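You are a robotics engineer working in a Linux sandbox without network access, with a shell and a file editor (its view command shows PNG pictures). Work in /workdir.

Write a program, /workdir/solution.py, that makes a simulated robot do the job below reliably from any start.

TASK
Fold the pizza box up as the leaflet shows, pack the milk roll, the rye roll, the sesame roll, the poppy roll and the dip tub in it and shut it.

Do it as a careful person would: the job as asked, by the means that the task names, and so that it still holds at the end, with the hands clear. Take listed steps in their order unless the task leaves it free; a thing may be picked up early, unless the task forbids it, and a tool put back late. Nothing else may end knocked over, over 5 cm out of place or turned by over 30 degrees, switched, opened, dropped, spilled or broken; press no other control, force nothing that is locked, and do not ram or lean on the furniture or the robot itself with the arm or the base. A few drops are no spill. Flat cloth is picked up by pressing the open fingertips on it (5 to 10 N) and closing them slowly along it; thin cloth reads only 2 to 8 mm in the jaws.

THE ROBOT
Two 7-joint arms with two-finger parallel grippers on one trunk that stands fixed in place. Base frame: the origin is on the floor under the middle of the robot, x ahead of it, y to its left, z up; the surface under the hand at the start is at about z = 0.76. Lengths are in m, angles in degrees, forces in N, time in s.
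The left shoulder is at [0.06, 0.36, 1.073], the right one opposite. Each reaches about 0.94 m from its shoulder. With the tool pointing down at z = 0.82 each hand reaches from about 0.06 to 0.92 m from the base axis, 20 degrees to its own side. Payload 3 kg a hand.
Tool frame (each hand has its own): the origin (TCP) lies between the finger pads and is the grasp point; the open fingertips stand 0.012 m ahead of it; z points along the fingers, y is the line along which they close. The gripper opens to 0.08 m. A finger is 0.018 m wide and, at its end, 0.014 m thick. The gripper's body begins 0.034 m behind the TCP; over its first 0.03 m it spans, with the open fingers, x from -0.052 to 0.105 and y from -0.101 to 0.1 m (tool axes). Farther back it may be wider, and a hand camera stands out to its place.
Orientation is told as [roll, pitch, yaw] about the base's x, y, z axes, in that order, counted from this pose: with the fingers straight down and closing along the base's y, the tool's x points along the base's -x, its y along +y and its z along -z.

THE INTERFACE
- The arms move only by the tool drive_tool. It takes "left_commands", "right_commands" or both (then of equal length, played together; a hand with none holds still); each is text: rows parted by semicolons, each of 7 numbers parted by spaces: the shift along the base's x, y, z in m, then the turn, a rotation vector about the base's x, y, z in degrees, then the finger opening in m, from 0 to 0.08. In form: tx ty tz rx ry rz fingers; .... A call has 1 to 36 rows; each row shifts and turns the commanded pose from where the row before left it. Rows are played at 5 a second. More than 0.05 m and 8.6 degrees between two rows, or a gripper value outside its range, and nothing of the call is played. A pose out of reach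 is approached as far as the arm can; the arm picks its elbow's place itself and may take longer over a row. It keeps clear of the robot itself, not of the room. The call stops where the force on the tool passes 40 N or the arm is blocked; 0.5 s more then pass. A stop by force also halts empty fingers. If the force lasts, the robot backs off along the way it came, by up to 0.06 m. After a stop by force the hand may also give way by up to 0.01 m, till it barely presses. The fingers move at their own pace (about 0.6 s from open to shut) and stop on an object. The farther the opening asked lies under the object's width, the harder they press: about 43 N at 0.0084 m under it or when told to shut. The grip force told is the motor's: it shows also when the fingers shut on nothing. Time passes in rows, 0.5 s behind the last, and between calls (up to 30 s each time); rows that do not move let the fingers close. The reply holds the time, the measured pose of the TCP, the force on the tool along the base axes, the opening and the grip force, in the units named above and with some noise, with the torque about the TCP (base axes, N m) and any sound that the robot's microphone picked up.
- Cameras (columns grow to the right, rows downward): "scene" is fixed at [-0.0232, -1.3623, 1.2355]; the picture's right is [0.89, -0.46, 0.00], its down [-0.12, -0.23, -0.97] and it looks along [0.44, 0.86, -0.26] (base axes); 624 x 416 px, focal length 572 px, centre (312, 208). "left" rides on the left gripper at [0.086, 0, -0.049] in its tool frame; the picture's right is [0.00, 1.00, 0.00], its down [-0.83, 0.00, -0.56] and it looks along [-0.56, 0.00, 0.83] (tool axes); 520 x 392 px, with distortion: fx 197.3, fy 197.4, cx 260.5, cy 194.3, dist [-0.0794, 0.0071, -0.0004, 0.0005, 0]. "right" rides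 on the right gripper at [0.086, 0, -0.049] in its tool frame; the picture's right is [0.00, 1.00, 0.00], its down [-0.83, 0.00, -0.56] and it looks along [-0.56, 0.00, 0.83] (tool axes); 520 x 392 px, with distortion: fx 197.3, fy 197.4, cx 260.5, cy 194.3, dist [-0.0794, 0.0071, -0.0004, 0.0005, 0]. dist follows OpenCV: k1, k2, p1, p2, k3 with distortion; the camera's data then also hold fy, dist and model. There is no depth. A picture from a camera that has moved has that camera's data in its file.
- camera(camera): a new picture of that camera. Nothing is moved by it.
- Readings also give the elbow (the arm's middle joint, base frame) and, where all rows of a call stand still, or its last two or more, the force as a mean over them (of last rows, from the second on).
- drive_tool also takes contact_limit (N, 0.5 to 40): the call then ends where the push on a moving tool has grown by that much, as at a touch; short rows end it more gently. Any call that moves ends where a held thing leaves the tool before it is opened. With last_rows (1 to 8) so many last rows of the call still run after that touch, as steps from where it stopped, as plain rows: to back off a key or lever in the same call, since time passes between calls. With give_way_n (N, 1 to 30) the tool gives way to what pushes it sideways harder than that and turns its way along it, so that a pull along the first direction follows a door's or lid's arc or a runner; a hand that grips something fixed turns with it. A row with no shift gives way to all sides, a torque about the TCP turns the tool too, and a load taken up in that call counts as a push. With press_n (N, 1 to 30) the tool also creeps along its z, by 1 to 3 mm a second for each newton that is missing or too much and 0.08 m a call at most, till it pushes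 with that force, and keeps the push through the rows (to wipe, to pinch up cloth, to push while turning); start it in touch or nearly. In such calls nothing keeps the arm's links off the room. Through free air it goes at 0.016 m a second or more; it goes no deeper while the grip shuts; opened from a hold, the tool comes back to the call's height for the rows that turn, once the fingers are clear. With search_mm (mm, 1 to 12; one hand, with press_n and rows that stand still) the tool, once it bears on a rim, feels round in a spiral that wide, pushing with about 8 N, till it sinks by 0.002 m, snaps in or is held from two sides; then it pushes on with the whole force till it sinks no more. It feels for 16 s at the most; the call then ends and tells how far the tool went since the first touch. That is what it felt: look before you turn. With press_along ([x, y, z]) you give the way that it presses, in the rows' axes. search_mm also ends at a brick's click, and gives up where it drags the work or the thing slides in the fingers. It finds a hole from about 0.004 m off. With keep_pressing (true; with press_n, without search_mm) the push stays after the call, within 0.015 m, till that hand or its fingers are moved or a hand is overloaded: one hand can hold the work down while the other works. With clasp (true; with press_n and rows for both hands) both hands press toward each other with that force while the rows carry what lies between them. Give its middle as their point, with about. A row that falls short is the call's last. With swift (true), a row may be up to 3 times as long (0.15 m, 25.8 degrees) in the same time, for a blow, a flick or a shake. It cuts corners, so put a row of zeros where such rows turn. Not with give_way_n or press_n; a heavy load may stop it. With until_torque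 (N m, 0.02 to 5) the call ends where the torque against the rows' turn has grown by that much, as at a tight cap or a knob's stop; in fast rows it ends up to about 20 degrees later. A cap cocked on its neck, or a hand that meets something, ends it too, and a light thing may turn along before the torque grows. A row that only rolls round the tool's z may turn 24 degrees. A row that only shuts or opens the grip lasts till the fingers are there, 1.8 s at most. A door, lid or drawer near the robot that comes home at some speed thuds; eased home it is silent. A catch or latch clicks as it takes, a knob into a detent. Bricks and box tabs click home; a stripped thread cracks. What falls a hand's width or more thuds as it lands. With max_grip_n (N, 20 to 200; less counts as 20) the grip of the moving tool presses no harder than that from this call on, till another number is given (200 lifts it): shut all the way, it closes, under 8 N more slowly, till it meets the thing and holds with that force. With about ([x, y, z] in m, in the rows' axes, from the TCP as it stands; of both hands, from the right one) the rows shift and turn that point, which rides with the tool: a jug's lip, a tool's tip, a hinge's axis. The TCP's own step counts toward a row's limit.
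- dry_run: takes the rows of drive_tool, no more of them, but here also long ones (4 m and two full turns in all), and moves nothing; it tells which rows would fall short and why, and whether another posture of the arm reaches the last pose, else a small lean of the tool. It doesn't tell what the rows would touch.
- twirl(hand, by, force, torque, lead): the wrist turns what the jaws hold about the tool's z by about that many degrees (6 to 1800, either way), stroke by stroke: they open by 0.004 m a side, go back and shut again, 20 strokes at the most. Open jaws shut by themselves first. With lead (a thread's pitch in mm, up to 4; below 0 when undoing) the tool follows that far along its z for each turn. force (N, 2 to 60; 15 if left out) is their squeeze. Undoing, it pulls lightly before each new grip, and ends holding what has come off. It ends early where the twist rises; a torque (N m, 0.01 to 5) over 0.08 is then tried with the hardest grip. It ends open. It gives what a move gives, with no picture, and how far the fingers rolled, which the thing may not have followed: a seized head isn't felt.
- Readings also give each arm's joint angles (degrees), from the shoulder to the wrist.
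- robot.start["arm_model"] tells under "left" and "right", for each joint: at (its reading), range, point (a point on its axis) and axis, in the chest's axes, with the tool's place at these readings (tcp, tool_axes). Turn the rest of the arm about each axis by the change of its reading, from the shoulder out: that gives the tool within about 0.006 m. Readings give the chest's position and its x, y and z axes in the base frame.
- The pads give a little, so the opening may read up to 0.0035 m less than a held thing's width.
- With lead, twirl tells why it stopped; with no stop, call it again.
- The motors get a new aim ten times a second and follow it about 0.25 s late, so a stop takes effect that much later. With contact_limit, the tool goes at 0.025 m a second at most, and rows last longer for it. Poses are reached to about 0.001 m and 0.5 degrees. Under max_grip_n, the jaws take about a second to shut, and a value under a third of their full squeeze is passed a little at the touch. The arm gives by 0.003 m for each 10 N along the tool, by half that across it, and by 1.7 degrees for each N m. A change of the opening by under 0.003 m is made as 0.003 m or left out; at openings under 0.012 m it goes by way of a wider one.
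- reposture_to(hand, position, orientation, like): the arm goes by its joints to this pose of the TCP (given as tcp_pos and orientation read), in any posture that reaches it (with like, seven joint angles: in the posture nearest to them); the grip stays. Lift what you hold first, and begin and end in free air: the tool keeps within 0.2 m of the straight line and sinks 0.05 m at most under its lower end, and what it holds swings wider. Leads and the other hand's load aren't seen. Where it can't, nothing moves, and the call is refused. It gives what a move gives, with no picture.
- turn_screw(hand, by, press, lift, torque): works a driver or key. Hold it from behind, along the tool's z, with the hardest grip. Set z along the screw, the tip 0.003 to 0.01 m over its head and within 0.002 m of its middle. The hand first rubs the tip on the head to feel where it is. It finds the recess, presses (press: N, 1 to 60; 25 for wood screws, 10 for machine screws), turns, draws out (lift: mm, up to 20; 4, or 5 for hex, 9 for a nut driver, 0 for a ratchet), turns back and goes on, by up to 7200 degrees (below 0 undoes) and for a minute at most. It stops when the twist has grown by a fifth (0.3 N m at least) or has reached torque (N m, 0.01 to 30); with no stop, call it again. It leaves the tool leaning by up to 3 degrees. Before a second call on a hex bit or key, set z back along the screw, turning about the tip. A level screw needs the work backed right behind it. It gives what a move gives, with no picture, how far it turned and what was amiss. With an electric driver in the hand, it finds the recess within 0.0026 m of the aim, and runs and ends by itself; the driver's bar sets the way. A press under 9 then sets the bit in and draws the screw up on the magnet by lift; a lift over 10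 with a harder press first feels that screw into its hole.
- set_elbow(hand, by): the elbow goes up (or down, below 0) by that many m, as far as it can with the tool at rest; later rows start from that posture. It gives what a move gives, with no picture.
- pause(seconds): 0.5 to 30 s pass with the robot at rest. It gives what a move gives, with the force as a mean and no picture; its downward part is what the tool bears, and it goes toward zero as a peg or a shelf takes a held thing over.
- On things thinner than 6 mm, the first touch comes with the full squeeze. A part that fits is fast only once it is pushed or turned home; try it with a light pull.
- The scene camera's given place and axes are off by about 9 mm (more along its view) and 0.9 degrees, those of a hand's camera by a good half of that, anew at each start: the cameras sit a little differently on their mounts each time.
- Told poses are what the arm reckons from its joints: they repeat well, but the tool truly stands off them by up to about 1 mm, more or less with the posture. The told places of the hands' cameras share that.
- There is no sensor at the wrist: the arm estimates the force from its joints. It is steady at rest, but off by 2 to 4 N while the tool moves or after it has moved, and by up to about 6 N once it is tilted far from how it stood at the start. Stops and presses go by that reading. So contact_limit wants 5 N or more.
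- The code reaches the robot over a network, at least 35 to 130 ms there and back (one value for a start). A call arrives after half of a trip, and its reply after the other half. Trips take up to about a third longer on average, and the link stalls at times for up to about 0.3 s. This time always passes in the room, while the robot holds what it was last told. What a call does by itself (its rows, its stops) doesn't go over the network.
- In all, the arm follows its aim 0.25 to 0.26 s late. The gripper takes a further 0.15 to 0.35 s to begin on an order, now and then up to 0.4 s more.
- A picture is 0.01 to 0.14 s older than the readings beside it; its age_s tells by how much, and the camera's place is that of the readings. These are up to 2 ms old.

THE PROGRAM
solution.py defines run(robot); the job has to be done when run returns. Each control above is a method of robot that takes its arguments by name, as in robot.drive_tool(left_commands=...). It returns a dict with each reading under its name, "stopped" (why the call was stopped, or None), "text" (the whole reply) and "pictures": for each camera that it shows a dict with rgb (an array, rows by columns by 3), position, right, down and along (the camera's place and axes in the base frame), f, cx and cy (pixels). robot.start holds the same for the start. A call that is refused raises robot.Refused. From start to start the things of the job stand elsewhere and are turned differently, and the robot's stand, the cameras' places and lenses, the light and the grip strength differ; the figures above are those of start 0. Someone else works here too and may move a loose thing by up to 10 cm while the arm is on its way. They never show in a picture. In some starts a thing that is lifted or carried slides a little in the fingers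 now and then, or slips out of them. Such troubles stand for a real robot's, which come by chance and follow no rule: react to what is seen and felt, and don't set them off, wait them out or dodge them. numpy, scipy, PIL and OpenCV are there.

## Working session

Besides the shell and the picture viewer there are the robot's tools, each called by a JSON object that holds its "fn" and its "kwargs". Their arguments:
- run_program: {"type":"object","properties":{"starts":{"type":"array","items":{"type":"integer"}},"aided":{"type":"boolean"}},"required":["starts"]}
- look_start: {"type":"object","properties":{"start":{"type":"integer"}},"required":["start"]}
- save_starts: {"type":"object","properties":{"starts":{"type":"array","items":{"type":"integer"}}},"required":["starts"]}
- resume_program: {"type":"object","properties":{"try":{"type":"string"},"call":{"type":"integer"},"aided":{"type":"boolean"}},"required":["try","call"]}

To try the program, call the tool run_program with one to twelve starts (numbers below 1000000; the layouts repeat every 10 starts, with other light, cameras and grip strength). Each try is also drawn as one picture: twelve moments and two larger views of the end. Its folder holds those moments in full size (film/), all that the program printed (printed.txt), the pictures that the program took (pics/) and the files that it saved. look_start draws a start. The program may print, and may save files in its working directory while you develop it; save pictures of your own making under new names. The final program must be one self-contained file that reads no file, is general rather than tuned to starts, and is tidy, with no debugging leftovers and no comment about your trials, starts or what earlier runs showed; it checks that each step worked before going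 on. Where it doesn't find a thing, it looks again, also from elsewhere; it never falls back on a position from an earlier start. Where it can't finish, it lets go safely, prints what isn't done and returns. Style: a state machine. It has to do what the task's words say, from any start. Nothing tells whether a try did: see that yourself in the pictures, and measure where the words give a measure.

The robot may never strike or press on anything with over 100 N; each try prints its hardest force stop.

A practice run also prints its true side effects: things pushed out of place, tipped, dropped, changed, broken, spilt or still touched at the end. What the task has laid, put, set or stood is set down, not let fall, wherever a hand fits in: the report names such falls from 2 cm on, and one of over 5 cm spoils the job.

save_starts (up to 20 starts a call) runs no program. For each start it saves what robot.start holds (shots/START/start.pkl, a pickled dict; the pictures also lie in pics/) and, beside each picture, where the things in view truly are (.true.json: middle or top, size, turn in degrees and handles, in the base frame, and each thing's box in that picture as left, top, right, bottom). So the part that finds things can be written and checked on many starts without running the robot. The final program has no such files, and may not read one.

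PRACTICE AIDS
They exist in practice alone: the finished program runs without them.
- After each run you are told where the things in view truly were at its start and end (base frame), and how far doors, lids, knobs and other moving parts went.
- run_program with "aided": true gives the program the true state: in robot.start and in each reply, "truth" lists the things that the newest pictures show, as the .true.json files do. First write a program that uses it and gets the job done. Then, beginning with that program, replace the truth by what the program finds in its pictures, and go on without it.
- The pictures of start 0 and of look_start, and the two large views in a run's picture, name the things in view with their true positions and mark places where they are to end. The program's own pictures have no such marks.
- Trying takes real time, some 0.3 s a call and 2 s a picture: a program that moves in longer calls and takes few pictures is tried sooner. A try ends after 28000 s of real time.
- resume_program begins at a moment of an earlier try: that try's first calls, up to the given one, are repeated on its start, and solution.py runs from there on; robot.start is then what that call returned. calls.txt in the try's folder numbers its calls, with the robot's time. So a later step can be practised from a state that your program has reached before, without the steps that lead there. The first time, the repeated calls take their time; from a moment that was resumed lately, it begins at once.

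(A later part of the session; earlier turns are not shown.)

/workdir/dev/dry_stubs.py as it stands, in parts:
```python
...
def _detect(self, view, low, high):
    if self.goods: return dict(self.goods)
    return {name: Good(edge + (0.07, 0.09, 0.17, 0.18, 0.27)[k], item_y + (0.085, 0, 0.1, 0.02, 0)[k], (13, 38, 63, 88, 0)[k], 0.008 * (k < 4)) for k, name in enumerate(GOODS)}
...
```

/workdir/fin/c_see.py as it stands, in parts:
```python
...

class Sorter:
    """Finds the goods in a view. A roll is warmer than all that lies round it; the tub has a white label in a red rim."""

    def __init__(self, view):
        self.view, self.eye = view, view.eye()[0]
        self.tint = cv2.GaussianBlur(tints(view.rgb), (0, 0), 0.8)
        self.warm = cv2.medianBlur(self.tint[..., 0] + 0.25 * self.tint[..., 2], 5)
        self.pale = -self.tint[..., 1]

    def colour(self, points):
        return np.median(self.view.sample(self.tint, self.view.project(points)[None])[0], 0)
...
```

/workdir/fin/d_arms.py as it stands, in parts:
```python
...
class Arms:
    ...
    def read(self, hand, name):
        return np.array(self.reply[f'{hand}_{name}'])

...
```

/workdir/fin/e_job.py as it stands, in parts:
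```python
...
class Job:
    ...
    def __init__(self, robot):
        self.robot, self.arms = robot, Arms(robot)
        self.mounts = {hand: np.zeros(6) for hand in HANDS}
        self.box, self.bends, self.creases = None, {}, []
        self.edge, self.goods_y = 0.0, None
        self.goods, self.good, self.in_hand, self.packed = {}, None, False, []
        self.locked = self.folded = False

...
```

```bash
cd /workdir; cat dev/dry_stubs.py
```

```text
search_box = lambda *a, **k: Frame(x, y, th)
fit_box = lambda v, f, a, *r, **k: (f, a)
agreement = lambda *a, **k: (999, 999)
find_table_edge = lambda *a: edge
def _detect(self, view, low, high):
    if self.goods: return dict(self.goods)
    return {name: Good(edge + (0.07, 0.09, 0.17, 0.18, 0.27)[k], item_y + (0.085, 0, 0.1, 0.02, 0)[k], (13, 38, 63, 88, 0)[k], 0.008 * (k < 4)) for k, name in enumerate(GOODS)}
Dry.detect = _detect
_reply = F.reply
def _reply2(s, text=''):
    r = _reply(s, text); r['left_finger_force'] = r['right_finger_force'] = 3
    for h in HANDS: r[h + '_gripper_width'] = max(r[h + '_gripper_width'], 0.005)
    return r
F.reply = _reply2
```

```bash
cd /workdir; python - <<'E'
s=open('dev/dry_stubs.py').read()
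s=s.replace('''def _detect(self, view, low, high):
    if self.goods: return dict(self.goods)''','''def _detect(self, low, high, box, known):
    if known: return dict(known)''').replace('Dry.detect = _detect','class Sorter:\n    goods = _detect\n    def __init__(s, v): pass')
open('dev/dry_stubs.py','w').write(s)
E
AGAIN="tuck_flap>raise_lid" python dev/dry.py 0123456789 | grep -v 'inner_wall\|lock_tabs\|^time\|==\|flap+13\|again'
```

```text
(no output)
```

{"fn": "run_program", "kwargs": {"starts": [20,21,22,23,24,25,26,27,28,29], "aided": true}}

```text
start 20: the program ran to its end; ended at 777 s after 432 calls; force stops 0; side effects: none; picture: runs/082_start20/film.png
truly, at the start (base frame, m): pizza box middle [0.604, -0.254, 0.761], turned -178.0 degrees; milk roll middle [0.475, 0.113, 0.782], turned -80.0 degrees; pizza box inside top [0.604, -0.256, 0.763], turned -178.0 degrees; rye roll middle [0.489, 0.03, 0.781], turned -55.0 degrees; sesame roll middle [0.56, 0.127, 0.781], turned -30.0 degrees; poppy roll middle [0.574, 0.044, 0.781], turned -5.0 degrees; dip tub middle [0.669, 0.04, 0.773], turned -88.0 degrees; bread board middle [0.525, 0.078, 0.764], turned -80.0 degrees; pizza box right side middle [0.486, -0.258, 0.761], turned to 0.0 degrees (shut 90.0, open 0.0); pizza box right front ear middle [0.482, -0.136, 0.761], turned to -0.0 degrees (shut 90.0, open 0.0); pizza box right back ear middle [0.49, -0.381, 0.761], turned to 0.0 degrees (shut 90.0, open 0.0); pizza box front wall middle [0.6, -0.131, 0.761], turned to -0.0 degrees (shut 90.0, open 0.0); pizza box back wall middle [0.608, -0.378, 0.761], turned to -0.0 degrees (shut 90.0, open 0.0); pizza box wall top middle [0.599, -0.101, 0.761], turned to -0.0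 degrees (shut 90.0, open 0.0); pizza box inner wall middle [0.598, -0.072, 0.761], turned to -0.0 degrees (shut 90.0, open 0.0); pizza box left side middle [0.722, -0.25, 0.761], turned to 0.0 degrees (shut 90.0, open 0.0)
truly, at the end (base frame, m): pizza box wall top middle [0.523, -0.061, 0.815], turned to 88.1 degrees (shut 90.0, open 0.0); pizza box lid middle [0.522, -0.162, 0.814], turned to 92.8 degrees (shut 90.0, open 0.0); pizza box lid flap middle [0.523, -0.07, 0.791], turned to 87.0 degrees (shut 90.0, open 0.0); pizza box inner wall middle [0.523, -0.065, 0.789], turned to 91.1 degrees (shut 90.0, open 0.0); pizza box front wall middle [0.523, -0.058, 0.788], turned to 89.5 degrees (shut 90.0, open 0.0); pizza box right lid wing middle [0.436, -0.158, 0.793], turned to 91.9 degrees (shut 90.0, open 0.0); pizza box right side middle [0.431, -0.154, 0.788], turned to 89.6 degrees (shut 90.0, open 0.0); pizza box left side middle [0.614, -0.155, 0.788], turned to 89.6 degrees (shut 90.0, open 0.0); pizza box back wall middle [0.522, -0.253, 0.788], turned to 87.6 degrees (shut 90.0, open 0.0); bread board middle [0.525, 0.078, 0.764], turned -80.0 degrees; pizza box leaflet middle [0.829, 0.158, 0.893], turned -79.0 degrees
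truly, parts that move: pizza box right side turns from 90 (shut) to 0 (open) degrees: 0 at the start, 0 to 155.2 on the way, 89.6 at the end; pizza box right front ear turns from 90 (shut) to 0 (open) degrees: -0 at the start, -52.5 to 163.9 on the way, 89.6 at the end; pizza box right back ear turns from 90 (shut) to 0 (open) degrees: 0 at the start, -59.7 to 162.7 on the way, 89.5 at the end; pizza box front wall turns from 90 (shut) to 0 (open) degrees: -0 at the start, -0.3 to 90.5 on the way, 89.5 at the end; pizza box back wall turns from 90 (shut) to 0 (open) degrees: -0 at the start, -0.9 to 90.5 on the way, 87.6 at the end; pizza box wall top turns from 90 (shut) to 0 (open) degrees: -0 at the start, -0 to 97.1 on the way, 88.1 at the end; pizza box inner wall turns from 90 (shut) to 0 (open) degrees: -0 at the start, -0 to 107 on the way, 91.1 at the end; pizza box left side turns from 90 (shut) to 0 (open) degrees: 0 at the start, -0.1 to 156.7 on the way, 89.6 at the end

start 21: the program ran to its end; ended at 43 s after 28 calls; force stops 0; side effects: none; picture: runs/082_start21/film.png
truly, at the start (base frame, m): pizza box middle [0.627, -0.153, 0.761], turned 165.0 degrees; milk roll middle [0.487, 0.222, 0.782], turned -90.0 degrees; pizza box inside top [0.627, -0.155, 0.763], turned 165.0 degrees; rye roll middle [0.487, 0.138, 0.781], turned -65.0 degrees; sesame roll middle [0.573, 0.222, 0.781], turned -40.0 degrees; poppy roll middle [0.573, 0.138, 0.781], turned -15.0 degrees; dip tub middle [0.671, 0.11, 0.773], turned -81.0 degrees; pizza box right side middle [0.513, -0.124, 0.761], turned to 0.0 degrees (shut 90.0, open 0.0); pizza box right back ear middle [0.482, -0.242, 0.761], turned to 0.0 degrees (shut 90.0,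 open 0.0); pizza box right front ear middle [0.543, -0.005, 0.761], turned to -0.0 degrees (shut 90.0, open 0.0); pizza box back wall middle [0.596, -0.273, 0.761], turned to -0.0 degrees (shut 90.0, open 0.0); pizza box front wall middle [0.658, -0.034, 0.761], turned to -0.0 degrees (shut 90.0, open 0.0); pizza box wall top middle [0.665, -0.005, 0.761], turned to -0.0 degrees (shut 90.0, open 0.0); pizza box inner wall middle [0.673, 0.023, 0.761], turned to -0.0 degrees (shut 90.0, open 0.0); pizza box left side middle [0.741, -0.183, 0.761], turned to 0.0 degrees (shut 90.0, open 0.0); pizza box leaflet middle [0.83, 0.26, 0.893], turned -75.0 degrees
truly, at the end (base frame, m): pizza box middle [0.627, -0.153, 0.761], turned 165.0 degrees; milk roll middle [0.487, 0.222, 0.782], turned -90.0 degrees; pizza box inside top [0.627, -0.155, 0.763], turned 165.0 degrees; rye roll middle [0.487, 0.138, 0.781], turned -65.0 degrees; sesame roll middle [0.573, 0.222, 0.781], turned -40.0 degrees; poppy roll middle [0.573, 0.138, 0.781], turned -15.0 degrees; dip tub middle [0.671, 0.11, 0.773], turned -81.0 degrees; pizza box right front ear middle [0.543, -0.005, 0.761], turned to -0.0 degrees (shut 90.0, open 0.0); pizza box right side middle [0.513, -0.124, 0.761], turned to 0.0 degrees (shut 90.0, open 0.0); pizza box front wall middle [0.658, -0.034, 0.761], turned to -0.0 degrees (shut 90.0, open 0.0); pizza box wall top middle [0.665, -0.005, 0.761], turned to -0.0 degrees (shut 90.0, open 0.0); bread board middle [0.53, 0.18, 0.764], turned -90.0 degrees; pizza box inner wall middle [0.673, 0.023, 0.761], turned to -0.0 degrees (shut 90.0, open 0.0); pizza box right back ear middle [0.482, -0.242, 0.761], turned to 0.0 degrees (shut 90.0, open 0.0); pizza box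 left front ear middle [0.772, -0.064, 0.761], turned to -0.0 degrees (shut 90.0, open 0.0); pizza box back wall middle [0.596, -0.273, 0.761], turned to -0.0 degrees (shut 90.0, open 0.0)
truly, parts that move: pizza box right side turns from 90 (shut) to 0 (open) degrees: 0 at the start, 0 to 0 on the way, 0 at the end; pizza box right back ear turns from 90 (shut) to 0 (open) degrees: 0 at the start, 0 to 0 on the way, 0 at the end; pizza box right front ear turns from 90 (shut) to 0 (open) degrees: -0 at the start, -0 to -0 on the way, -0 at the end; pizza box back wall turns from 90 (shut) to 0 (open) degrees: -0 at the start, -0 to -0 on the way, -0 at the end; pizza box front wall turns from 90 (shut) to 0 (open) degrees: -0 at the start, -0 to -0 on the way, -0 at the end; pizza box wall top turns from 90 (shut) to 0 (open) degrees: -0 at the start, -0 to -0 on the way, -0 at the end; pizza box inner wall turns from 90 (shut) to 0 (open) degrees: -0 at the start, -0 to -0 on the way, -0 at the end; pizza box left side turns from 90 (shut) to 0 (open) degrees: 0 at the start, 0 to 0 on the way, 0 at the end
survey: the blank is not seen
survey: the blank is not seen
survey: the blank is not seen
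survey: the blank is not seen
Not done: folding the box, packing the milk roll, packing the rye roll, packing the sesame roll, packing the poppy roll, packing the dip tub, shutting the box

start 22: the program ran to its end; ended at 801 s after 447 calls; force stops 0; side effects: none; picture: runs/082_start22/film.png
truly, at the start (base frame, m): pizza box middle [0.549, -0.22, 0.761], turned -157.0 degrees; milk roll middle [0.437, 0.172, 0.782], turned -90.0 degrees; pizza box inside top [0.55, -0.221, 0.763], turned -157.0 degrees; rye roll middle [0.437, 0.088, 0.781], turned -65.0 degrees; sesame roll middle [0.523, 0.172, 0.781], turned -40.0 degrees; poppy roll middle [0.523, 0.088, 0.781], turned -15.0 degrees; dip tub middle [0.62, 0.086, 0.773], turned -82.0 degrees; pizza box left side middle [0.658, -0.173, 0.761], turned to 0.0 degrees (shut 90.0, open 0.0); bread board middle [0.48, 0.13, 0.764], turned -90.0 degrees; pizza box back wall middle [0.598, -0.333, 0.761], turned to -0.0 degrees (shut 90.0, open 0.0); pizza box front wall middle [0.501, -0.107, 0.761], turned to -0.0 degrees (shut 90.0, open 0.0); pizza box right side middle [0.441, -0.266, 0.761], turned to 0.0 degrees (shut 90.0, open 0.0); pizza box left back ear middle [0.706, -0.286, 0.761], turned to 0.0 degrees (shut 90.0, open 0.0); pizza box left front ear middle [0.609, -0.061, 0.761], turned to -0.0 degrees (shut 90.0, open 0.0); pizza box wall top middle [0.489, -0.079, 0.761], turned to -0.0 degrees (shut 90.0, open 0.0); pizza box right back ear middle [0.489, -0.379, 0.761], turned to 0.0 degrees (shut 90.0, open 0.0)
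truly, at the end (base frame, m): pizza box wall top middle [0.507, -0.025, 0.815], turned to 88.3 degrees (shut 90.0, open 0.0); pizza box lid middle [0.507, -0.126, 0.813], turned to 93.0 degrees (shut 90.0, open 0.0); pizza box lid flap middle [0.507, -0.033, 0.79], turned to 86.8 degrees (shut 90.0, open 0.0); pizza box inner wall middle [0.507, -0.029, 0.789], turned to 91.0 degrees (shut 90.0, open 0.0); pizza box front wall middle [0.507, -0.022, 0.788], turned to 89.5 degrees (shut 90.0, open 0.0); pizza box right lid wing middle [0.421, -0.123, 0.793], turned to 92.8 degrees (shut 90.0, open 0.0); pizza box right side middle [0.416, -0.119, 0.788], turned to 89.6 degrees (shut 90.0, open 0.0); pizza box left side middle [0.599, -0.118, 0.788], turned to 89.8 degrees (shut 90.0, open 0.0); pizza box back wall middle [0.508, -0.216, 0.788], turned to 87.7 degrees (shut 90.0, open 0.0); bread board middle [0.48, 0.13, 0.764], turned -90.0 degrees; pizza box leaflet middle [0.78, 0.21, 0.893], turned -75.0 degrees
truly, parts that move: pizza box left side turns from 90 (shut) to 0 (open) degrees: 0 at the start, -0.1 to 156.7 on the way, 89.8 at the end; pizza box back wall turns from 90 (shut) to 0 (open) degrees: -0 at the start, -0.1 to 90.5 on the way, 87.7 at the end; pizza box front wall turns from 90 (shut) to 0 (open) degrees: -0 at the start, -0.5 to 90.5 on the way, 89.5 at the end; pizza box right side turns from 90 (shut) to 0 (open) degrees: 0 at the start, 0 to 155.2 on the way, 89.6 at the end; pizza box left back ear turns from 90 (shut) to 0 (open) degrees: 0 at the start, -55.5 to 161.8 on the way, 89.5 at the end; pizza box left front ear turns from 90 (shut) to 0 (open) degrees: -0 at the start, -64.4 to 162.2 on the way, 89.6 at the end; pizza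 box wall top turns from 90 (shut) to 0 (open) degrees: -0 at the start, -0 to 97.8 on the way, 88.3 at the end; pizza box right back ear turns from 90 (shut) to 0 (open) degrees: 0 at the start, -59.6 to 163.5 on the way, 89.5 at the end

start 23: the program ran to its end; ended at 789 s after 428 calls; force stops 0; side effects: none; picture: runs/082_start23/film.png
truly, at the start (base frame, m): pizza box middle [0.608, -0.288, 0.761], turned -171.0 degrees; milk roll middle [0.47, 0.145, 0.782], turned -77.0 degrees; pizza box inside top [0.608, -0.29, 0.763], turned -171.0 degrees; rye roll middle [0.488, 0.063, 0.781], turned -52.0 degrees; sesame roll middle [0.554, 0.164, 0.781], turned -27.0 degrees; poppy roll middle [0.572, 0.082, 0.781], turned -2.0 degrees; dip tub middle [0.671, 0.062, 0.773], turned -99.0 degrees; pizza box right side middle [0.491, -0.307, 0.761], turned to 0.0 degrees (shut 90.0, open 0.0); pizza box right front ear middle [0.472, -0.186, 0.761], turned to -0.0 degrees (shut 90.0, open 0.0); pizza box right back ear middle [0.511, -0.428, 0.761], turned to 0.0 degrees (shut 90.0, open 0.0); pizza box front wall middle [0.588, -0.166, 0.761], turned to -0.0 degrees (shut 90.0, open 0.0); pizza box wall top middle [0.583, -0.137, 0.761], turned to -0.0 degrees (shut 90.0, open 0.0); pizza box leaflet middle [0.83, 0.16, 0.893], turned -75.0 degrees; pizza box inner wall middle [0.579, -0.108, 0.761], turned to -0.0 degrees (shut 90.0, open 0.0); pizza box back wall middle [0.628, -0.41, 0.761], turned to -0.0 degrees (shut 90.0, open 0.0); pizza box left side middle [0.725, -0.269, 0.761], turned to 0.0 degrees (shut 90.0, open 0.0)
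truly, at the end (base frame, m): pizza box wall top middle [0.521, -0.041, 0.815], turned to 87.6 degrees (shut 90.0, open 0.0); pizza box lid middle [0.52, -0.141, 0.813], turned to 93.0 degrees (shut 90.0, open 0.0); pizza box lid flap middle [0.521, -0.049, 0.79], turned to 86.8 degrees (shut 90.0, open 0.0); pizza box inner wall middle [0.521, -0.045, 0.789], turned to 91.6 degrees (shut 90.0, open 0.0); pizza box front wall middle [0.521, -0.037, 0.788], turned to 89.5 degrees (shut 90.0, open 0.0); pizza box right lid wing middle [0.436, -0.138, 0.793], turned to 98.2 degrees (shut 90.0, open 0.0); pizza box right side middle [0.429, -0.134, 0.788], turned to 89.6 degrees (shut 90.0, open 0.0); pizza box left side middle [0.612, -0.135, 0.788], turned to 90.0 degrees (shut 90.0, open 0.0); pizza box back wall middle [0.52, -0.232, 0.788], turned to 87.7 degrees (shut 90.0, open 0.0); bread board middle [0.521, 0.114, 0.764], turned -77.0 degrees; pizza box leaflet middle [0.83, 0.16, 0.893], turned -75.0 degrees
truly, parts that move: pizza box right side turns from 90 (shut) to 0 (open) degrees: 0 at the start, 0 to 155.3 on the way, 89.6 at the end; pizza box right front ear turns from 90 (shut) to 0 (open) degrees: -0 at the start, -52.6 to 161.2 on the way, 89.6 at the end; pizza box right back ear turns from 90 (shut) to 0 (open) degrees: 0 at the start, -60 to 163 on the way, 89.5 at the end; pizza box front wall turns from 90 (shut) to 0 (open) degrees: -0 at the start, -0.3 to 90.5 on the way, 89.5 at the end; pizza box wall top turns from 90 (shut) to 0 (open) degrees: -0 at the start, -0 to 97.5 on the way, 87.6 at the end; pizza box inner wall turns from 90 (shut) to 0 (open) degrees: -0 at the start, -0 to 109.1 on the way, 91.6 at the end; pizza box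 back wall turns from 90 (shut) to 0 (open) degrees: -0 at the start, -0.1 to 90.5 on the way, 87.7 at the end; pizza box left side turns from 90 (shut) to 0 (open) degrees: 0 at the start, -0.1 to 156.5 on the way, 90 at the end
   moved poppy roll [-87.  36.] 0.008 hand z 0.12

start 24: the program ran to its end; ended at 839 s after 472 calls; force stops 0; side effects: none; picture: runs/082_start24/film.png
truly, at the start (base frame, m): pizza box middle [0.563, -0.32, 0.761], turned -164.0 degrees; milk roll middle [0.487, 0.072, 0.782], turned -90.0 degrees; pizza box inside top [0.564, -0.322, 0.763], turned -164.0 degrees; rye roll middle [0.487, -0.012, 0.781], turned -65.0 degrees; sesame roll middle [0.573, 0.072, 0.781], turned -40.0 degrees; poppy roll middle [0.573, -0.012, 0.781], turned -15.0 degrees; dip tub middle [0.666, -0.011, 0.773], turned -77.0 degrees; bread board middle [0.53, 0.03, 0.764], turned -90.0 degrees; pizza box back wall middle [0.596, -0.439, 0.761], turned to -0.0 degrees (shut 90.0, open 0.0); pizza box leaflet middle [0.83, 0.11, 0.893], turned -75.0 degrees; pizza box right back ear middle [0.483, -0.47, 0.761], turned to 0.0 degrees (shut 90.0, open 0.0); pizza box right side middle [0.449, -0.352, 0.761], turned to 0.0 degrees (shut 90.0, open 0.0); pizza box left back ear middle [0.71, -0.406, 0.761], turned to 0.0 degrees (shut 90.0, open 0.0); pizza box lid middle [0.628, -0.552, 0.761], turned to 0.0 degrees (shut 90.0, open 0.0); pizza box left side middle [0.677, -0.288, 0.761], turned to 0.0 degrees (shut 90.0, open 0.0); pizza box right lid wing middle [0.525, -0.585, 0.761], turned to 0.0 degrees (shut 90.0, open 0.0)
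truly, at the end (base frame, m): pizza box wall top middle [0.52, -0.103, 0.815], turned to 85.0 degrees (shut 90.0, open 0.0); pizza box lid middle [0.52, -0.204, 0.813], turned to 93.5 degrees (shut 90.0, open 0.0); pizza box lid flap middle [0.52, -0.111, 0.789], turned to 86.3 degrees (shut 90.0, open 0.0); pizza box inner wall middle [0.52, -0.107, 0.789], turned to 94.2 degrees (shut 90.0, open 0.0); pizza box front wall middle [0.52, -0.1, 0.788], turned to 89.5 degrees (shut 90.0, open 0.0); pizza box right side middle [0.428, -0.196, 0.788], turned to 89.5 degrees (shut 90.0, open 0.0); pizza box left lid wing middle [0.607, -0.201, 0.792], turned to 89.4 degrees (shut 90.0, open 0.0); pizza box left side middle [0.612, -0.197, 0.788], turned to 89.5 degrees (shut 90.0, open 0.0); pizza box back wall middle [0.519, -0.294, 0.788], turned to 87.7 degrees (shut 90.0, open 0.0); bread board middle [0.53, 0.03, 0.764], turned -90.0 degrees; pizza box leaflet middle [0.83, 0.11, 0.893], turned -75.0 degrees
truly, parts that move: pizza box back wall turns from 90 (shut) to 0 (open) degrees: -0 at the start, -0.1 to 90.5 on the way, 87.7 at the end; pizza box right back ear turns from 90 (shut) to 0 (open) degrees: 0 at the start, -59.9 to 163.2 on the way, 89.5 at the end; pizza box right side turns from 90 (shut) to 0 (open) degrees: 0 at the start, 0 to 155.3 on the way, 89.5 at the end; pizza box left back ear turns from 90 (shut) to 0 (open) degrees: 0 at the start, -55.5 to 162.7 on the way, 89.5 at the end; pizza box lid turns from 90 (shut) to 0 (open) degrees: 0 at the start, -2.3 to 93.5 on the way, 93.5 at the end; pizza box left side turns from 90 (shut) to 0 (open) degrees: 0 at the start, -0.1 to 156.6 on the way, 89.5 at the end; pizza box right lid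 wing turns from 90 (shut) to 0 (open) degrees: 0 at the start, -0.1 to 172 on the way, 88.2 at the end; pizza box left lid wing turns from 90 (shut) to 0 (open) degrees: 0 at the start, -0.1 to 172 on the way, 89.4 at the end
   ! stayed behind 382 poppy roll

start 25: the program ran to its end; ended at 823 s after 439 calls; force stops 0; side effects: none; picture: runs/082_start25/film.png
truly, at the start (base frame, m): pizza box middle [0.717, -0.247, 0.761], turned -176.0 degrees; milk roll middle [0.582, 0.175, 0.782], turned -87.0 degrees; pizza box inside top [0.717, -0.248, 0.763], turned -176.0 degrees; rye roll middle [0.587, 0.092, 0.781], turned -62.0 degrees; sesame roll middle [0.668, 0.18, 0.781], turned -37.0 degrees; poppy roll middle [0.672, 0.096, 0.781], turned -12.0 degrees; dip tub middle [0.775, 0.09, 0.773], turned -90.0 degrees; pizza box right side middle [0.599, -0.256, 0.761], turned to 0.0 degrees (shut 90.0, open 0.0); pizza box right back ear middle [0.608, -0.378, 0.761], turned to 0.0 degrees (shut 90.0, open 0.0); pizza box right front ear middle [0.59, -0.133, 0.761], turned to -0.0 degrees (shut 90.0, open 0.0); pizza box back wall middle [0.726, -0.37, 0.761], turned to -0.0 degrees (shut 90.0, open 0.0); pizza box right lid wing middle [0.627, -0.499, 0.761], turned to 0.0 degrees (shut 90.0, open 0.0); pizza box front wall middle [0.707, -0.124, 0.761], turned to -0.0 degrees (shut 90.0, open 0.0); pizza box wall top middle [0.705, -0.094, 0.761], turned to -0.0 degrees (shut 90.0, open 0.0); bread board middle [0.627, 0.136, 0.764], turned -87.0 degrees; pizza box inner wall middle [0.703, -0.065, 0.761], turned to -0.0 degrees (shut 90.0, open 0.0)
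truly, at the end (base frame, m): pizza box wall top middle [0.62, -0.025, 0.815], turned to 87.7 degrees (shut 90.0, open 0.0); pizza box lid middle [0.62, -0.126, 0.813], turned to 93.2 degrees (shut 90.0, open 0.0); pizza box lid flap middle [0.62, -0.033, 0.79], turned to 86.6 degrees (shut 90.0, open 0.0); pizza box inner wall middle [0.62, -0.029, 0.789], turned to 91.5 degrees (shut 90.0, open 0.0); pizza box front wall middle [0.62, -0.022, 0.788], turned to 89.5 degrees (shut 90.0, open 0.0); pizza box right side middle [0.528, -0.118, 0.788], turned to 89.8 degrees (shut 90.0, open 0.0); pizza box left side middle [0.712, -0.119, 0.788], turned to 89.7 degrees (shut 90.0, open 0.0); pizza box back wall middle [0.619, -0.216, 0.788], turned to 87.7 degrees (shut 90.0, open 0.0); bread board middle [0.628, 0.136, 0.764], turned -87.0 degrees; pizza box leaflet middle [0.93, 0.21, 0.893], turned -75.0 degrees
truly, parts that move: pizza box right side turns from 90 (shut) to 0 (open) degrees: 0 at the start, 0 to 155.3 on the way, 89.8 at the end; pizza box right back ear turns from 90 (shut) to 0 (open) degrees: 0 at the start, -60.2 to 164.4 on the way, 89.5 at the end; pizza box right front ear turns from 90 (shut) to 0 (open) degrees: -0 at the start, -52.3 to 162.9 on the way, 89.6 at the end; pizza box back wall turns from 90 (shut) to 0 (open) degrees: -0 at the start, -0.1 to 90.5 on the way, 87.7 at the end; pizza box right lid wing turns from 90 (shut) to 0 (open) degrees: 0 at the start, 0 to 172 on the way, 92.5 at the end; pizza box front wall turns from 90 (shut) to 0 (open) degrees: -0 at the start, -0.1 to 90.5 on the way, 89.5 at the end; pizza box wall top turns from 90 (shut) to 0 (open) degrees: -0 at the start, -0.1 to 97.6 on the way, 87.7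 at the end; pizza box inner wall turns from 90 (shut) to 0 (open) degrees: -0 at the start, -0.1 to 108.6 on the way, 91.5 at the end

start 26: the program ran to its end; ended at 812 s after 446 calls; force stops 0; side effects: none; picture: runs/082_start26/film.png
truly, at the start (base frame, m): pizza box middle [0.552, -0.187, 0.761], turned 150.0 degrees; milk roll middle [0.435, 0.242, 0.782], turned -88.0 degrees; pizza box inside top [0.551, -0.189, 0.763], turned 150.0 degrees; rye roll middle [0.439, 0.158, 0.781], turned -63.0 degrees; sesame roll middle [0.521, 0.246, 0.781], turned -38.0 degrees; poppy roll middle [0.525, 0.162, 0.781], turned -13.0 degrees; dip tub middle [0.625, 0.14, 0.773], turned -90.0 degrees; pizza box front wall middle [0.613, -0.08, 0.761], turned to -0.0 degrees (shut 90.0, open 0.0); pizza box left side middle [0.655, -0.246, 0.761], turned to 0.0 degrees (shut 90.0, open 0.0); pizza box wall top middle [0.628, -0.054, 0.761], turned to -0.0 degrees (shut 90.0, open 0.0); pizza box right side middle [0.449, -0.129, 0.761], turned to 0.0 degrees (shut 90.0, open 0.0); pizza box left front ear middle [0.715, -0.139, 0.761], turned to -0.0 degrees (shut 90.0, open 0.0); pizza box inner wall middle [0.642, -0.028, 0.761], turned to -0.0 degrees (shut 90.0, open 0.0); pizza box right front ear middle [0.51, -0.023, 0.761], turned to -0.0 degrees (shut 90.0, open 0.0); pizza box back wall middle [0.491, -0.295, 0.761], turned to -0.0 degrees (shut 90.0, open 0.0); pizza box left back ear middle [0.595, -0.352, 0.761], turned to 0.0 degrees (shut 90.0, open 0.0)
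truly, at the end (base frame, m): pizza box wall top middle [0.506, -0.026, 0.815], turned to 87.0 degrees (shut 90.0, open 0.0); pizza box lid middle [0.506, -0.126, 0.814], turned to 92.8 degrees (shut 90.0, open 0.0); pizza box lid flap middle [0.506, -0.034, 0.791], turned to 87.0 degrees (shut 90.0, open 0.0); pizza box inner wall middle [0.506, -0.03, 0.789], turned to 92.2 degrees (shut 90.0, open 0.0); pizza box front wall middle [0.506, -0.023, 0.788], turned to 89.5 degrees (shut 90.0, open 0.0); pizza box right lid wing middle [0.422, -0.123, 0.793], turned to 99.1 degrees (shut 90.0, open 0.0); pizza box left lid wing middle [0.59, -0.123, 0.793], turned to 98.7 degrees (shut 90.0, open 0.0); pizza box right side middle [0.415, -0.119, 0.788], turned to 89.7 degrees (shut 90.0, open 0.0); pizza box left side middle [0.598, -0.119, 0.788], turned to 89.6 degrees (shut 90.0, open 0.0); pizza box back wall middle [0.506, -0.217, 0.788], turned to 87.7 degrees (shut 90.0, open 0.0); bread board middle [0.48, 0.202, 0.764], turned -88.0 degrees; pizza box leaflet middle [0.78, 0.26, 0.893], turned -75.0 degrees
truly, parts that move: pizza box front wall turns from 90 (shut) to 0 (open) degrees: -0 at the start, -0.3 to 90.5 on the way, 89.5 at the end; pizza box left side turns from 90 (shut) to 0 (open) degrees: 0 at the start, -0.1 to 156.3 on the way, 89.6 at the end; pizza box wall top turns from 90 (shut) to 0 (open) degrees: -0 at the start, -0 to 97.1 on the way, 87 at the end; pizza box right side turns from 90 (shut) to 0 (open) degrees: 0 at the start, 0 to 155.4 on the way, 89.7 at the end; pizza box left front ear turns from 90 (shut) to 0 (open) degrees: -0 at the start, -63.1 to 163.4 on the way, 89.6 at the end; pizza box inner wall turns from 90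 (shut) to 0 (open) degrees: -0 at the start, -0 to 109.2 on the way, 92.2 at the end; pizza box right front ear turns from 90 (shut) to 0 (open) degrees: -0 at the start, -52.6 to 162.9 on the way, 89.6 at the end; pizza box back wall turns from 90 (shut) to 0 (open) degrees: -0 at the start, -1 to 90.5 on the way, 87.7 at the end

start 27: the program ran to its end; ended at 856 s after 477 calls; force stops 0; side effects: none; picture: runs/082_start27/film.png
truly, at the start (base frame, m): pizza box middle [0.586, -0.151, 0.761], turned -171.0 degrees; milk roll middle [0.487, 0.222, 0.782], turned -90.0 degrees; pizza box inside top [0.587, -0.153, 0.763], turned -171.0 degrees; rye roll middle [0.487, 0.138, 0.781], turned -65.0 degrees; sesame roll middle [0.573, 0.222, 0.781], turned -40.0 degrees; poppy roll middle [0.573, 0.138, 0.781], turned -15.0 degrees; dip tub middle [0.667, 0.129, 0.773], turned -85.0 degrees; bread board middle [0.53, 0.18, 0.764], turned -90.0 degrees; pizza box back wall middle [0.606, -0.273, 0.761], turned to -0.0 degrees (shut 90.0, open 0.0); pizza box left back ear middle [0.723, -0.253, 0.761], turned to 0.0 degrees (shut 90.0, open 0.0); pizza box left side middle [0.703, -0.132, 0.761], turned to 0.0 degrees (shut 90.0, open 0.0); pizza box inner wall middle [0.556, 0.029, 0.761], turned to -0.0 degrees (shut 90.0, open 0.0); pizza box lid middle [0.626, -0.389, 0.761], turned to 0.0 degrees (shut 90.0, open 0.0); pizza box leaflet middle [0.819, 0.258, 0.893], turned -80.0 degrees; pizza box right back ear middle [0.49, -0.291, 0.761], turned to 0.0 degrees (shut 90.0, open 0.0); pizza box left lid wing middle [0.733, -0.375, 0.761], turned to 0.0 degrees (shut 90.0, open 0.0)
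truly, at the end (base frame, m): pizza box wall top middle [0.521, -0.026, 0.815], turned to 88.0 degrees (shut 90.0, open 0.0); pizza box lid middle [0.521, -0.126, 0.814], turned to 92.6 degrees (shut 90.0, open 0.0); pizza box lid flap middle [0.521, -0.034, 0.792], turned to 87.1 degrees (shut 90.0, open 0.0); pizza box inner wall middle [0.521, -0.029, 0.789], turned to 91.2 degrees (shut 90.0, open 0.0); pizza box front wall middle [0.521, -0.022, 0.788], turned to 89.5 degrees (shut 90.0, open 0.0); pizza box right lid wing middle [0.435, -0.123, 0.793], turned to 91.4 degrees (shut 90.0, open 0.0); pizza box left lid wing middle [0.608, -0.122, 0.793], turned to 90.1 degrees (shut 90.0, open 0.0); pizza box right side middle [0.429, -0.119, 0.788], turned to 89.9 degrees (shut 90.0, open 0.0); pizza box left side middle [0.613, -0.119, 0.788], turned to 89.8 degrees (shut 90.0, open 0.0); pizza box back wall middle [0.521, -0.217, 0.788], turned to 87.6 degrees (shut 90.0, open 0.0); bread board middle [0.53, 0.18, 0.764], turned -90.0 degrees
truly, parts that move: pizza box back wall turns from 90 (shut) to 0 (open) degrees: -0 at the start, -0.7 to 90.5 on the way, 87.6 at the end; pizza box left back ear turns from 90 (shut) to 0 (open) degrees: 0 at the start, -54.8 to 163.3 on the way, 89.5 at the end; pizza box left side turns from 90 (shut) to 0 (open) degrees: 0 at the start, -0.1 to 156.4 on the way, 89.8 at the end; pizza box inner wall turns from 90 (shut) to 0 (open) degrees: -0 at the start, -0 to 109.6 on the way, 91.2 at the end; pizza box lid turns from 90 (shut) to 0 (open) degrees: 0 at the start, -2.8 to 92.6 on the way, 92.6 at the end; pizza box right back ear turns from 90 (shut) to 0 (open) degrees: 0 at the start, -60.6 to 162.3 on the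 way, 89.5 at the end; pizza box left lid wing turns from 90 (shut) to 0 (open) degrees: 0 at the start, 0 to 172 on the way, 90.1 at the end; pizza box right side turns from 90 (shut) to 0 (open) degrees: 0 at the start, 0 to 155.5 on the way, 89.9 at the end
   ! refused 253 turn_back reposture_to left it found no way there; nothing moved [[61.3, 20.3, -19.5, 107.6, 8.0, 53.5, -51.7], [-99.6, 40.7, 100.7, 139.7, -47.7, 60.0, -56.8]]
   ! stayed behind 379 poppy roll
   moved dip tub [-10. -79.] 0.0 hand z 0.05
   moved dip tub [-10. -79.] 0.0 hand z 0.09

start 28: the program ran to its end; ended at 869 s after 477 calls; force stops 0; side effects: none; picture: runs/082_start28/film.png
truly, at the start (base frame, m): pizza box middle [0.614, -0.148, 0.761], turned -175.0 degrees; milk roll middle [0.479, 0.215, 0.782], turned -83.0 degrees; pizza box inside top [0.614, -0.15, 0.763], turned -175.0 degrees; rye roll middle [0.49, 0.132, 0.781], turned -58.0 degrees; sesame roll middle [0.564, 0.226, 0.781], turned -33.0 degrees; poppy roll middle [0.575, 0.143, 0.781], turned -8.0 degrees; dip tub middle [0.668, 0.147, 0.773], turned -91.0 degrees; pizza box back wall middle [0.624, -0.271, 0.761], turned to -0.0 degrees (shut 90.0, open 0.0); pizza box right back ear middle [0.506, -0.28, 0.761], turned to 0.0 degrees (shut 90.0, open 0.0); pizza box right side middle [0.496, -0.158, 0.761], turned to 0.0 degrees (shut 90.0, open 0.0); pizza box leaflet middle [0.83, 0.26, 0.893], turned -75.0 degrees; pizza box left back ear middle [0.741, -0.261, 0.761], turned to 0.0 degrees (shut 90.0, open 0.0); pizza box left side middle [0.731, -0.139, 0.761], turned to 0.0 degrees (shut 90.0, open 0.0); bread board middle [0.527, 0.179, 0.764], turned -83.0 degrees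; pizza box lid middle [0.633, -0.389, 0.761], turned to 0.0 degrees (shut 90.0, open 0.0); pizza box front wall middle [0.603, -0.025, 0.761], turned to -0.0 degrees (shut 90.0, open 0.0)
truly, at the end (base frame, m): pizza box wall top middle [0.522, -0.026, 0.815], turned to 87.3 degrees (shut 90.0, open 0.0); pizza box lid middle [0.522, -0.126, 0.813], turned to 93.1 degrees (shut 90.0, open 0.0); pizza box lid flap middle [0.522, -0.034, 0.79], turned to 86.6 degrees (shut 90.0, open 0.0); pizza box inner wall middle [0.522, -0.029, 0.789], turned to 91.9 degrees (shut 90.0, open 0.0); pizza box front wall middle [0.522, -0.022, 0.788], turned to 89.5 degrees (shut 90.0, open 0.0); pizza box right lid wing middle [0.436, -0.123, 0.792], turned to 94.4 degrees (shut 90.0, open 0.0); pizza box right side middle [0.43, -0.119, 0.788], turned to 89.9 degrees (shut 90.0, open 0.0); pizza box left side middle [0.613, -0.119, 0.788], turned to 89.9 degrees (shut 90.0, open 0.0); pizza box back wall middle [0.521, -0.217, 0.788], turned to 87.7 degrees (shut 90.0, open 0.0); bread board middle [0.527, 0.179, 0.764], turned -83.0 degrees
truly, parts that move: pizza box back wall turns from 90 (shut) to 0 (open) degrees: -0 at the start, -0.1 to 90.5 on the way, 87.7 at the end; pizza box right back ear turns from 90 (shut) to 0 (open) degrees: 0 at the start, -60.4 to 162.4 on the way, 89.5 at the end; pizza box right side turns from 90 (shut) to 0 (open) degrees: 0 at the start, 0 to 155.5 on the way, 89.9 at the end; pizza box left back ear turns from 90 (shut) to 0 (open) degrees: 0 at the start, -55.5 to 163.3 on the way, 89.5 at the end; pizza box left side turns from 90 (shut) to 0 (open) degrees: 0 at the start, -0.1 to 156.7 on the way, 89.9 at the end; pizza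 box lid turns from 90 (shut) to 0 (open) degrees: 0 at the start, -2.6 to 93.1 on the way, 93.1 at the end; pizza box front wall turns from 90 (shut) to 0 (open) degrees: -0 at the start, -0.3 to 90.5 on the way, 89.5 at the end; pizza box right lid wing turns from 90 (shut) to 0 (open) degrees: 0 at the start, 0 to 172 on the way, 94.4 at the end
back_ears: ('ear', 1, -1) stands at 47 degrees

start 29: the program ran to its end; ended at 838 s after 482 calls; force stops 0; side effects: none; picture: runs/082_start29/film.png
truly, at the start (base frame, m): pizza box middle [0.676, -0.15, 0.761], turned -165.0 degrees; milk roll middle [0.584, 0.204, 0.782], turned -92.0 degrees; pizza box inside top [0.676, -0.152, 0.763], turned -165.0 degrees; rye roll middle [0.581, 0.12, 0.781], turned -67.0 degrees; sesame roll middle [0.67, 0.201, 0.781], turned -42.0 degrees; poppy roll middle [0.667, 0.117, 0.781], turned -17.0 degrees; dip tub middle [0.766, 0.131, 0.773], turned -91.0 degrees; bread board middle [0.626, 0.161, 0.764], turned -92.0 degrees; pizza box inner wall middle [0.627, 0.026, 0.761], turned to -0.0 degrees (shut 90.0, open 0.0); pizza box leaflet middle [0.93, 0.26, 0.893], turned -75.0 degrees; pizza box right side middle [0.562, -0.182, 0.761], turned to 0.0 degrees (shut 90.0, open 0.0); pizza box wall top middle [0.635, -0.003, 0.761], turned to -0.0 degrees (shut 90.0, open 0.0); pizza box right back ear middle [0.594, -0.3, 0.761], turned to 0.0 degrees (shut 90.0, open 0.0); pizza box right front ear middle [0.529, -0.064, 0.761], turned to -0.0 degrees (shut 90.0, open 0.0); pizza box front wall middle [0.643, -0.032, 0.761], turned to -0.0 degrees (shut 90.0, open 0.0); pizza box left front ear middle [0.757, -0.001, 0.761], turned to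 -0.0 degrees (shut 90.0, open 0.0)
truly, at the end (base frame, m): pizza box wall top middle [0.622, -0.025, 0.815], turned to 87.5 degrees (shut 90.0, open 0.0); pizza box lid middle [0.622, -0.125, 0.813], turned to 93.4 degrees (shut 90.0, open 0.0); pizza box lid flap middle [0.622, -0.033, 0.789], turned to 86.4 degrees (shut 90.0, open 0.0); pizza box inner wall middle [0.622, -0.028, 0.789], turned to 91.7 degrees (shut 90.0, open 0.0); pizza box front wall middle [0.622, -0.021, 0.788], turned to 89.5 degrees (shut 90.0, open 0.0); pizza box right lid wing middle [0.535, -0.122, 0.792], turned to 90.8 degrees (shut 90.0, open 0.0); pizza box right side middle [0.53, -0.118, 0.788], turned to 90.0 degrees (shut 90.0, open 0.0); pizza box left lid wing middle [0.709, -0.122, 0.792], turned to 90.6 degrees (shut 90.0, open 0.0); pizza box left side middle [0.713, -0.118, 0.788], turned to 89.9 degrees (shut 90.0, open 0.0); pizza box back wall middle [0.622, -0.216, 0.788], turned to 87.7 degrees (shut 90.0, open 0.0); bread board middle [0.626, 0.161, 0.764], turned -92.0 degrees
truly, parts that move: pizza box inner wall turns from 90 (shut) to 0 (open) degrees: -0 at the start, -0 to 110.3 on the way, 91.7 at the end; pizza box right side turns from 90 (shut) to 0 (open) degrees: 0 at the start, 0 to 155.4 on the way, 90 at the end; pizza box wall top turns from 90 (shut) to 0 (open) degrees: -0 at the start, -0 to 97.2 on the way, 87.5 at the end; pizza box right back ear turns from 90 (shut) to 0 (open) degrees: 0 at the start, -60.1 to 162.7 on the way, 89.5 at the end; pizza box right front ear turns from 90 (shut) to 0 (open) degrees: -0 at the start, -52.3 to 162.9 on the way, 89.6 at the end; pizza box front wall turns from 90 (shut) to 0 (open) degrees: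 -0 at the start, -0.6 to 90.5 on the way, 89.5 at the end; pizza box left front ear turns from 90 (shut) to 0 (open) degrees: -0 at the start, -63.6 to 163 on the way, 89.6 at the end; pizza box back wall turns from 90 (shut) to 0 (open) degrees: -0 at the start, -0.1 to 90.5 on the way, 87.7 at the end
   ! stayed behind 384 poppy roll
```

```bash
cd /workdir; ls; ls runs/082_start21 runs/082_start21/pics; cat runs/082_start21/printed.txt; wc -l fin/*.py
```

```text
cat.py
dev
fin
mk.py
mk.sh
pics
runs
shots
show.sh
solution.py
start0
tmp
runs/082_start21:
calls.txt
film
film.png
log.txt
pics
printed.txt
solution.py
state000.pkl
state007.pkl
state014.pkl
state021.pkl

runs/082_start21/pics:
000_left.json
000_left.png
000_right.json
000_right.png
000_scene.json
000_scene.png
003_right.json
003_right.png
006_right.json
006_right.png
008_right.json
008_right.png
012_right.json
012_right.png
014_right.json
014_right.png
017_right.json
017_right.png
020_right.json
020_right.png
023_right.json
023_right.png
025_right.json
025_right.png
029_right.json
029_right.png
031_right.json
031_right.png
034_right.json
034_right.png
survey: the blank is not seen
survey: the blank is not seen
survey: the blank is not seen
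survey: the blank is not seen
Not done: folding the box, packing the milk roll, packing the rye roll, packing the sesame roll, packing the poppy roll, packing the dip tub, shutting the box
  119 fin/a_geom.py
  114 fin/b_box.py
  352 fin/c_see.py
  148 fin/d_arms.py
  416 fin/e_job.py
  183 fin/f_lid.py
  106 fin/g_pack.py
   82 fin/h_shut.py
 1520 total
```

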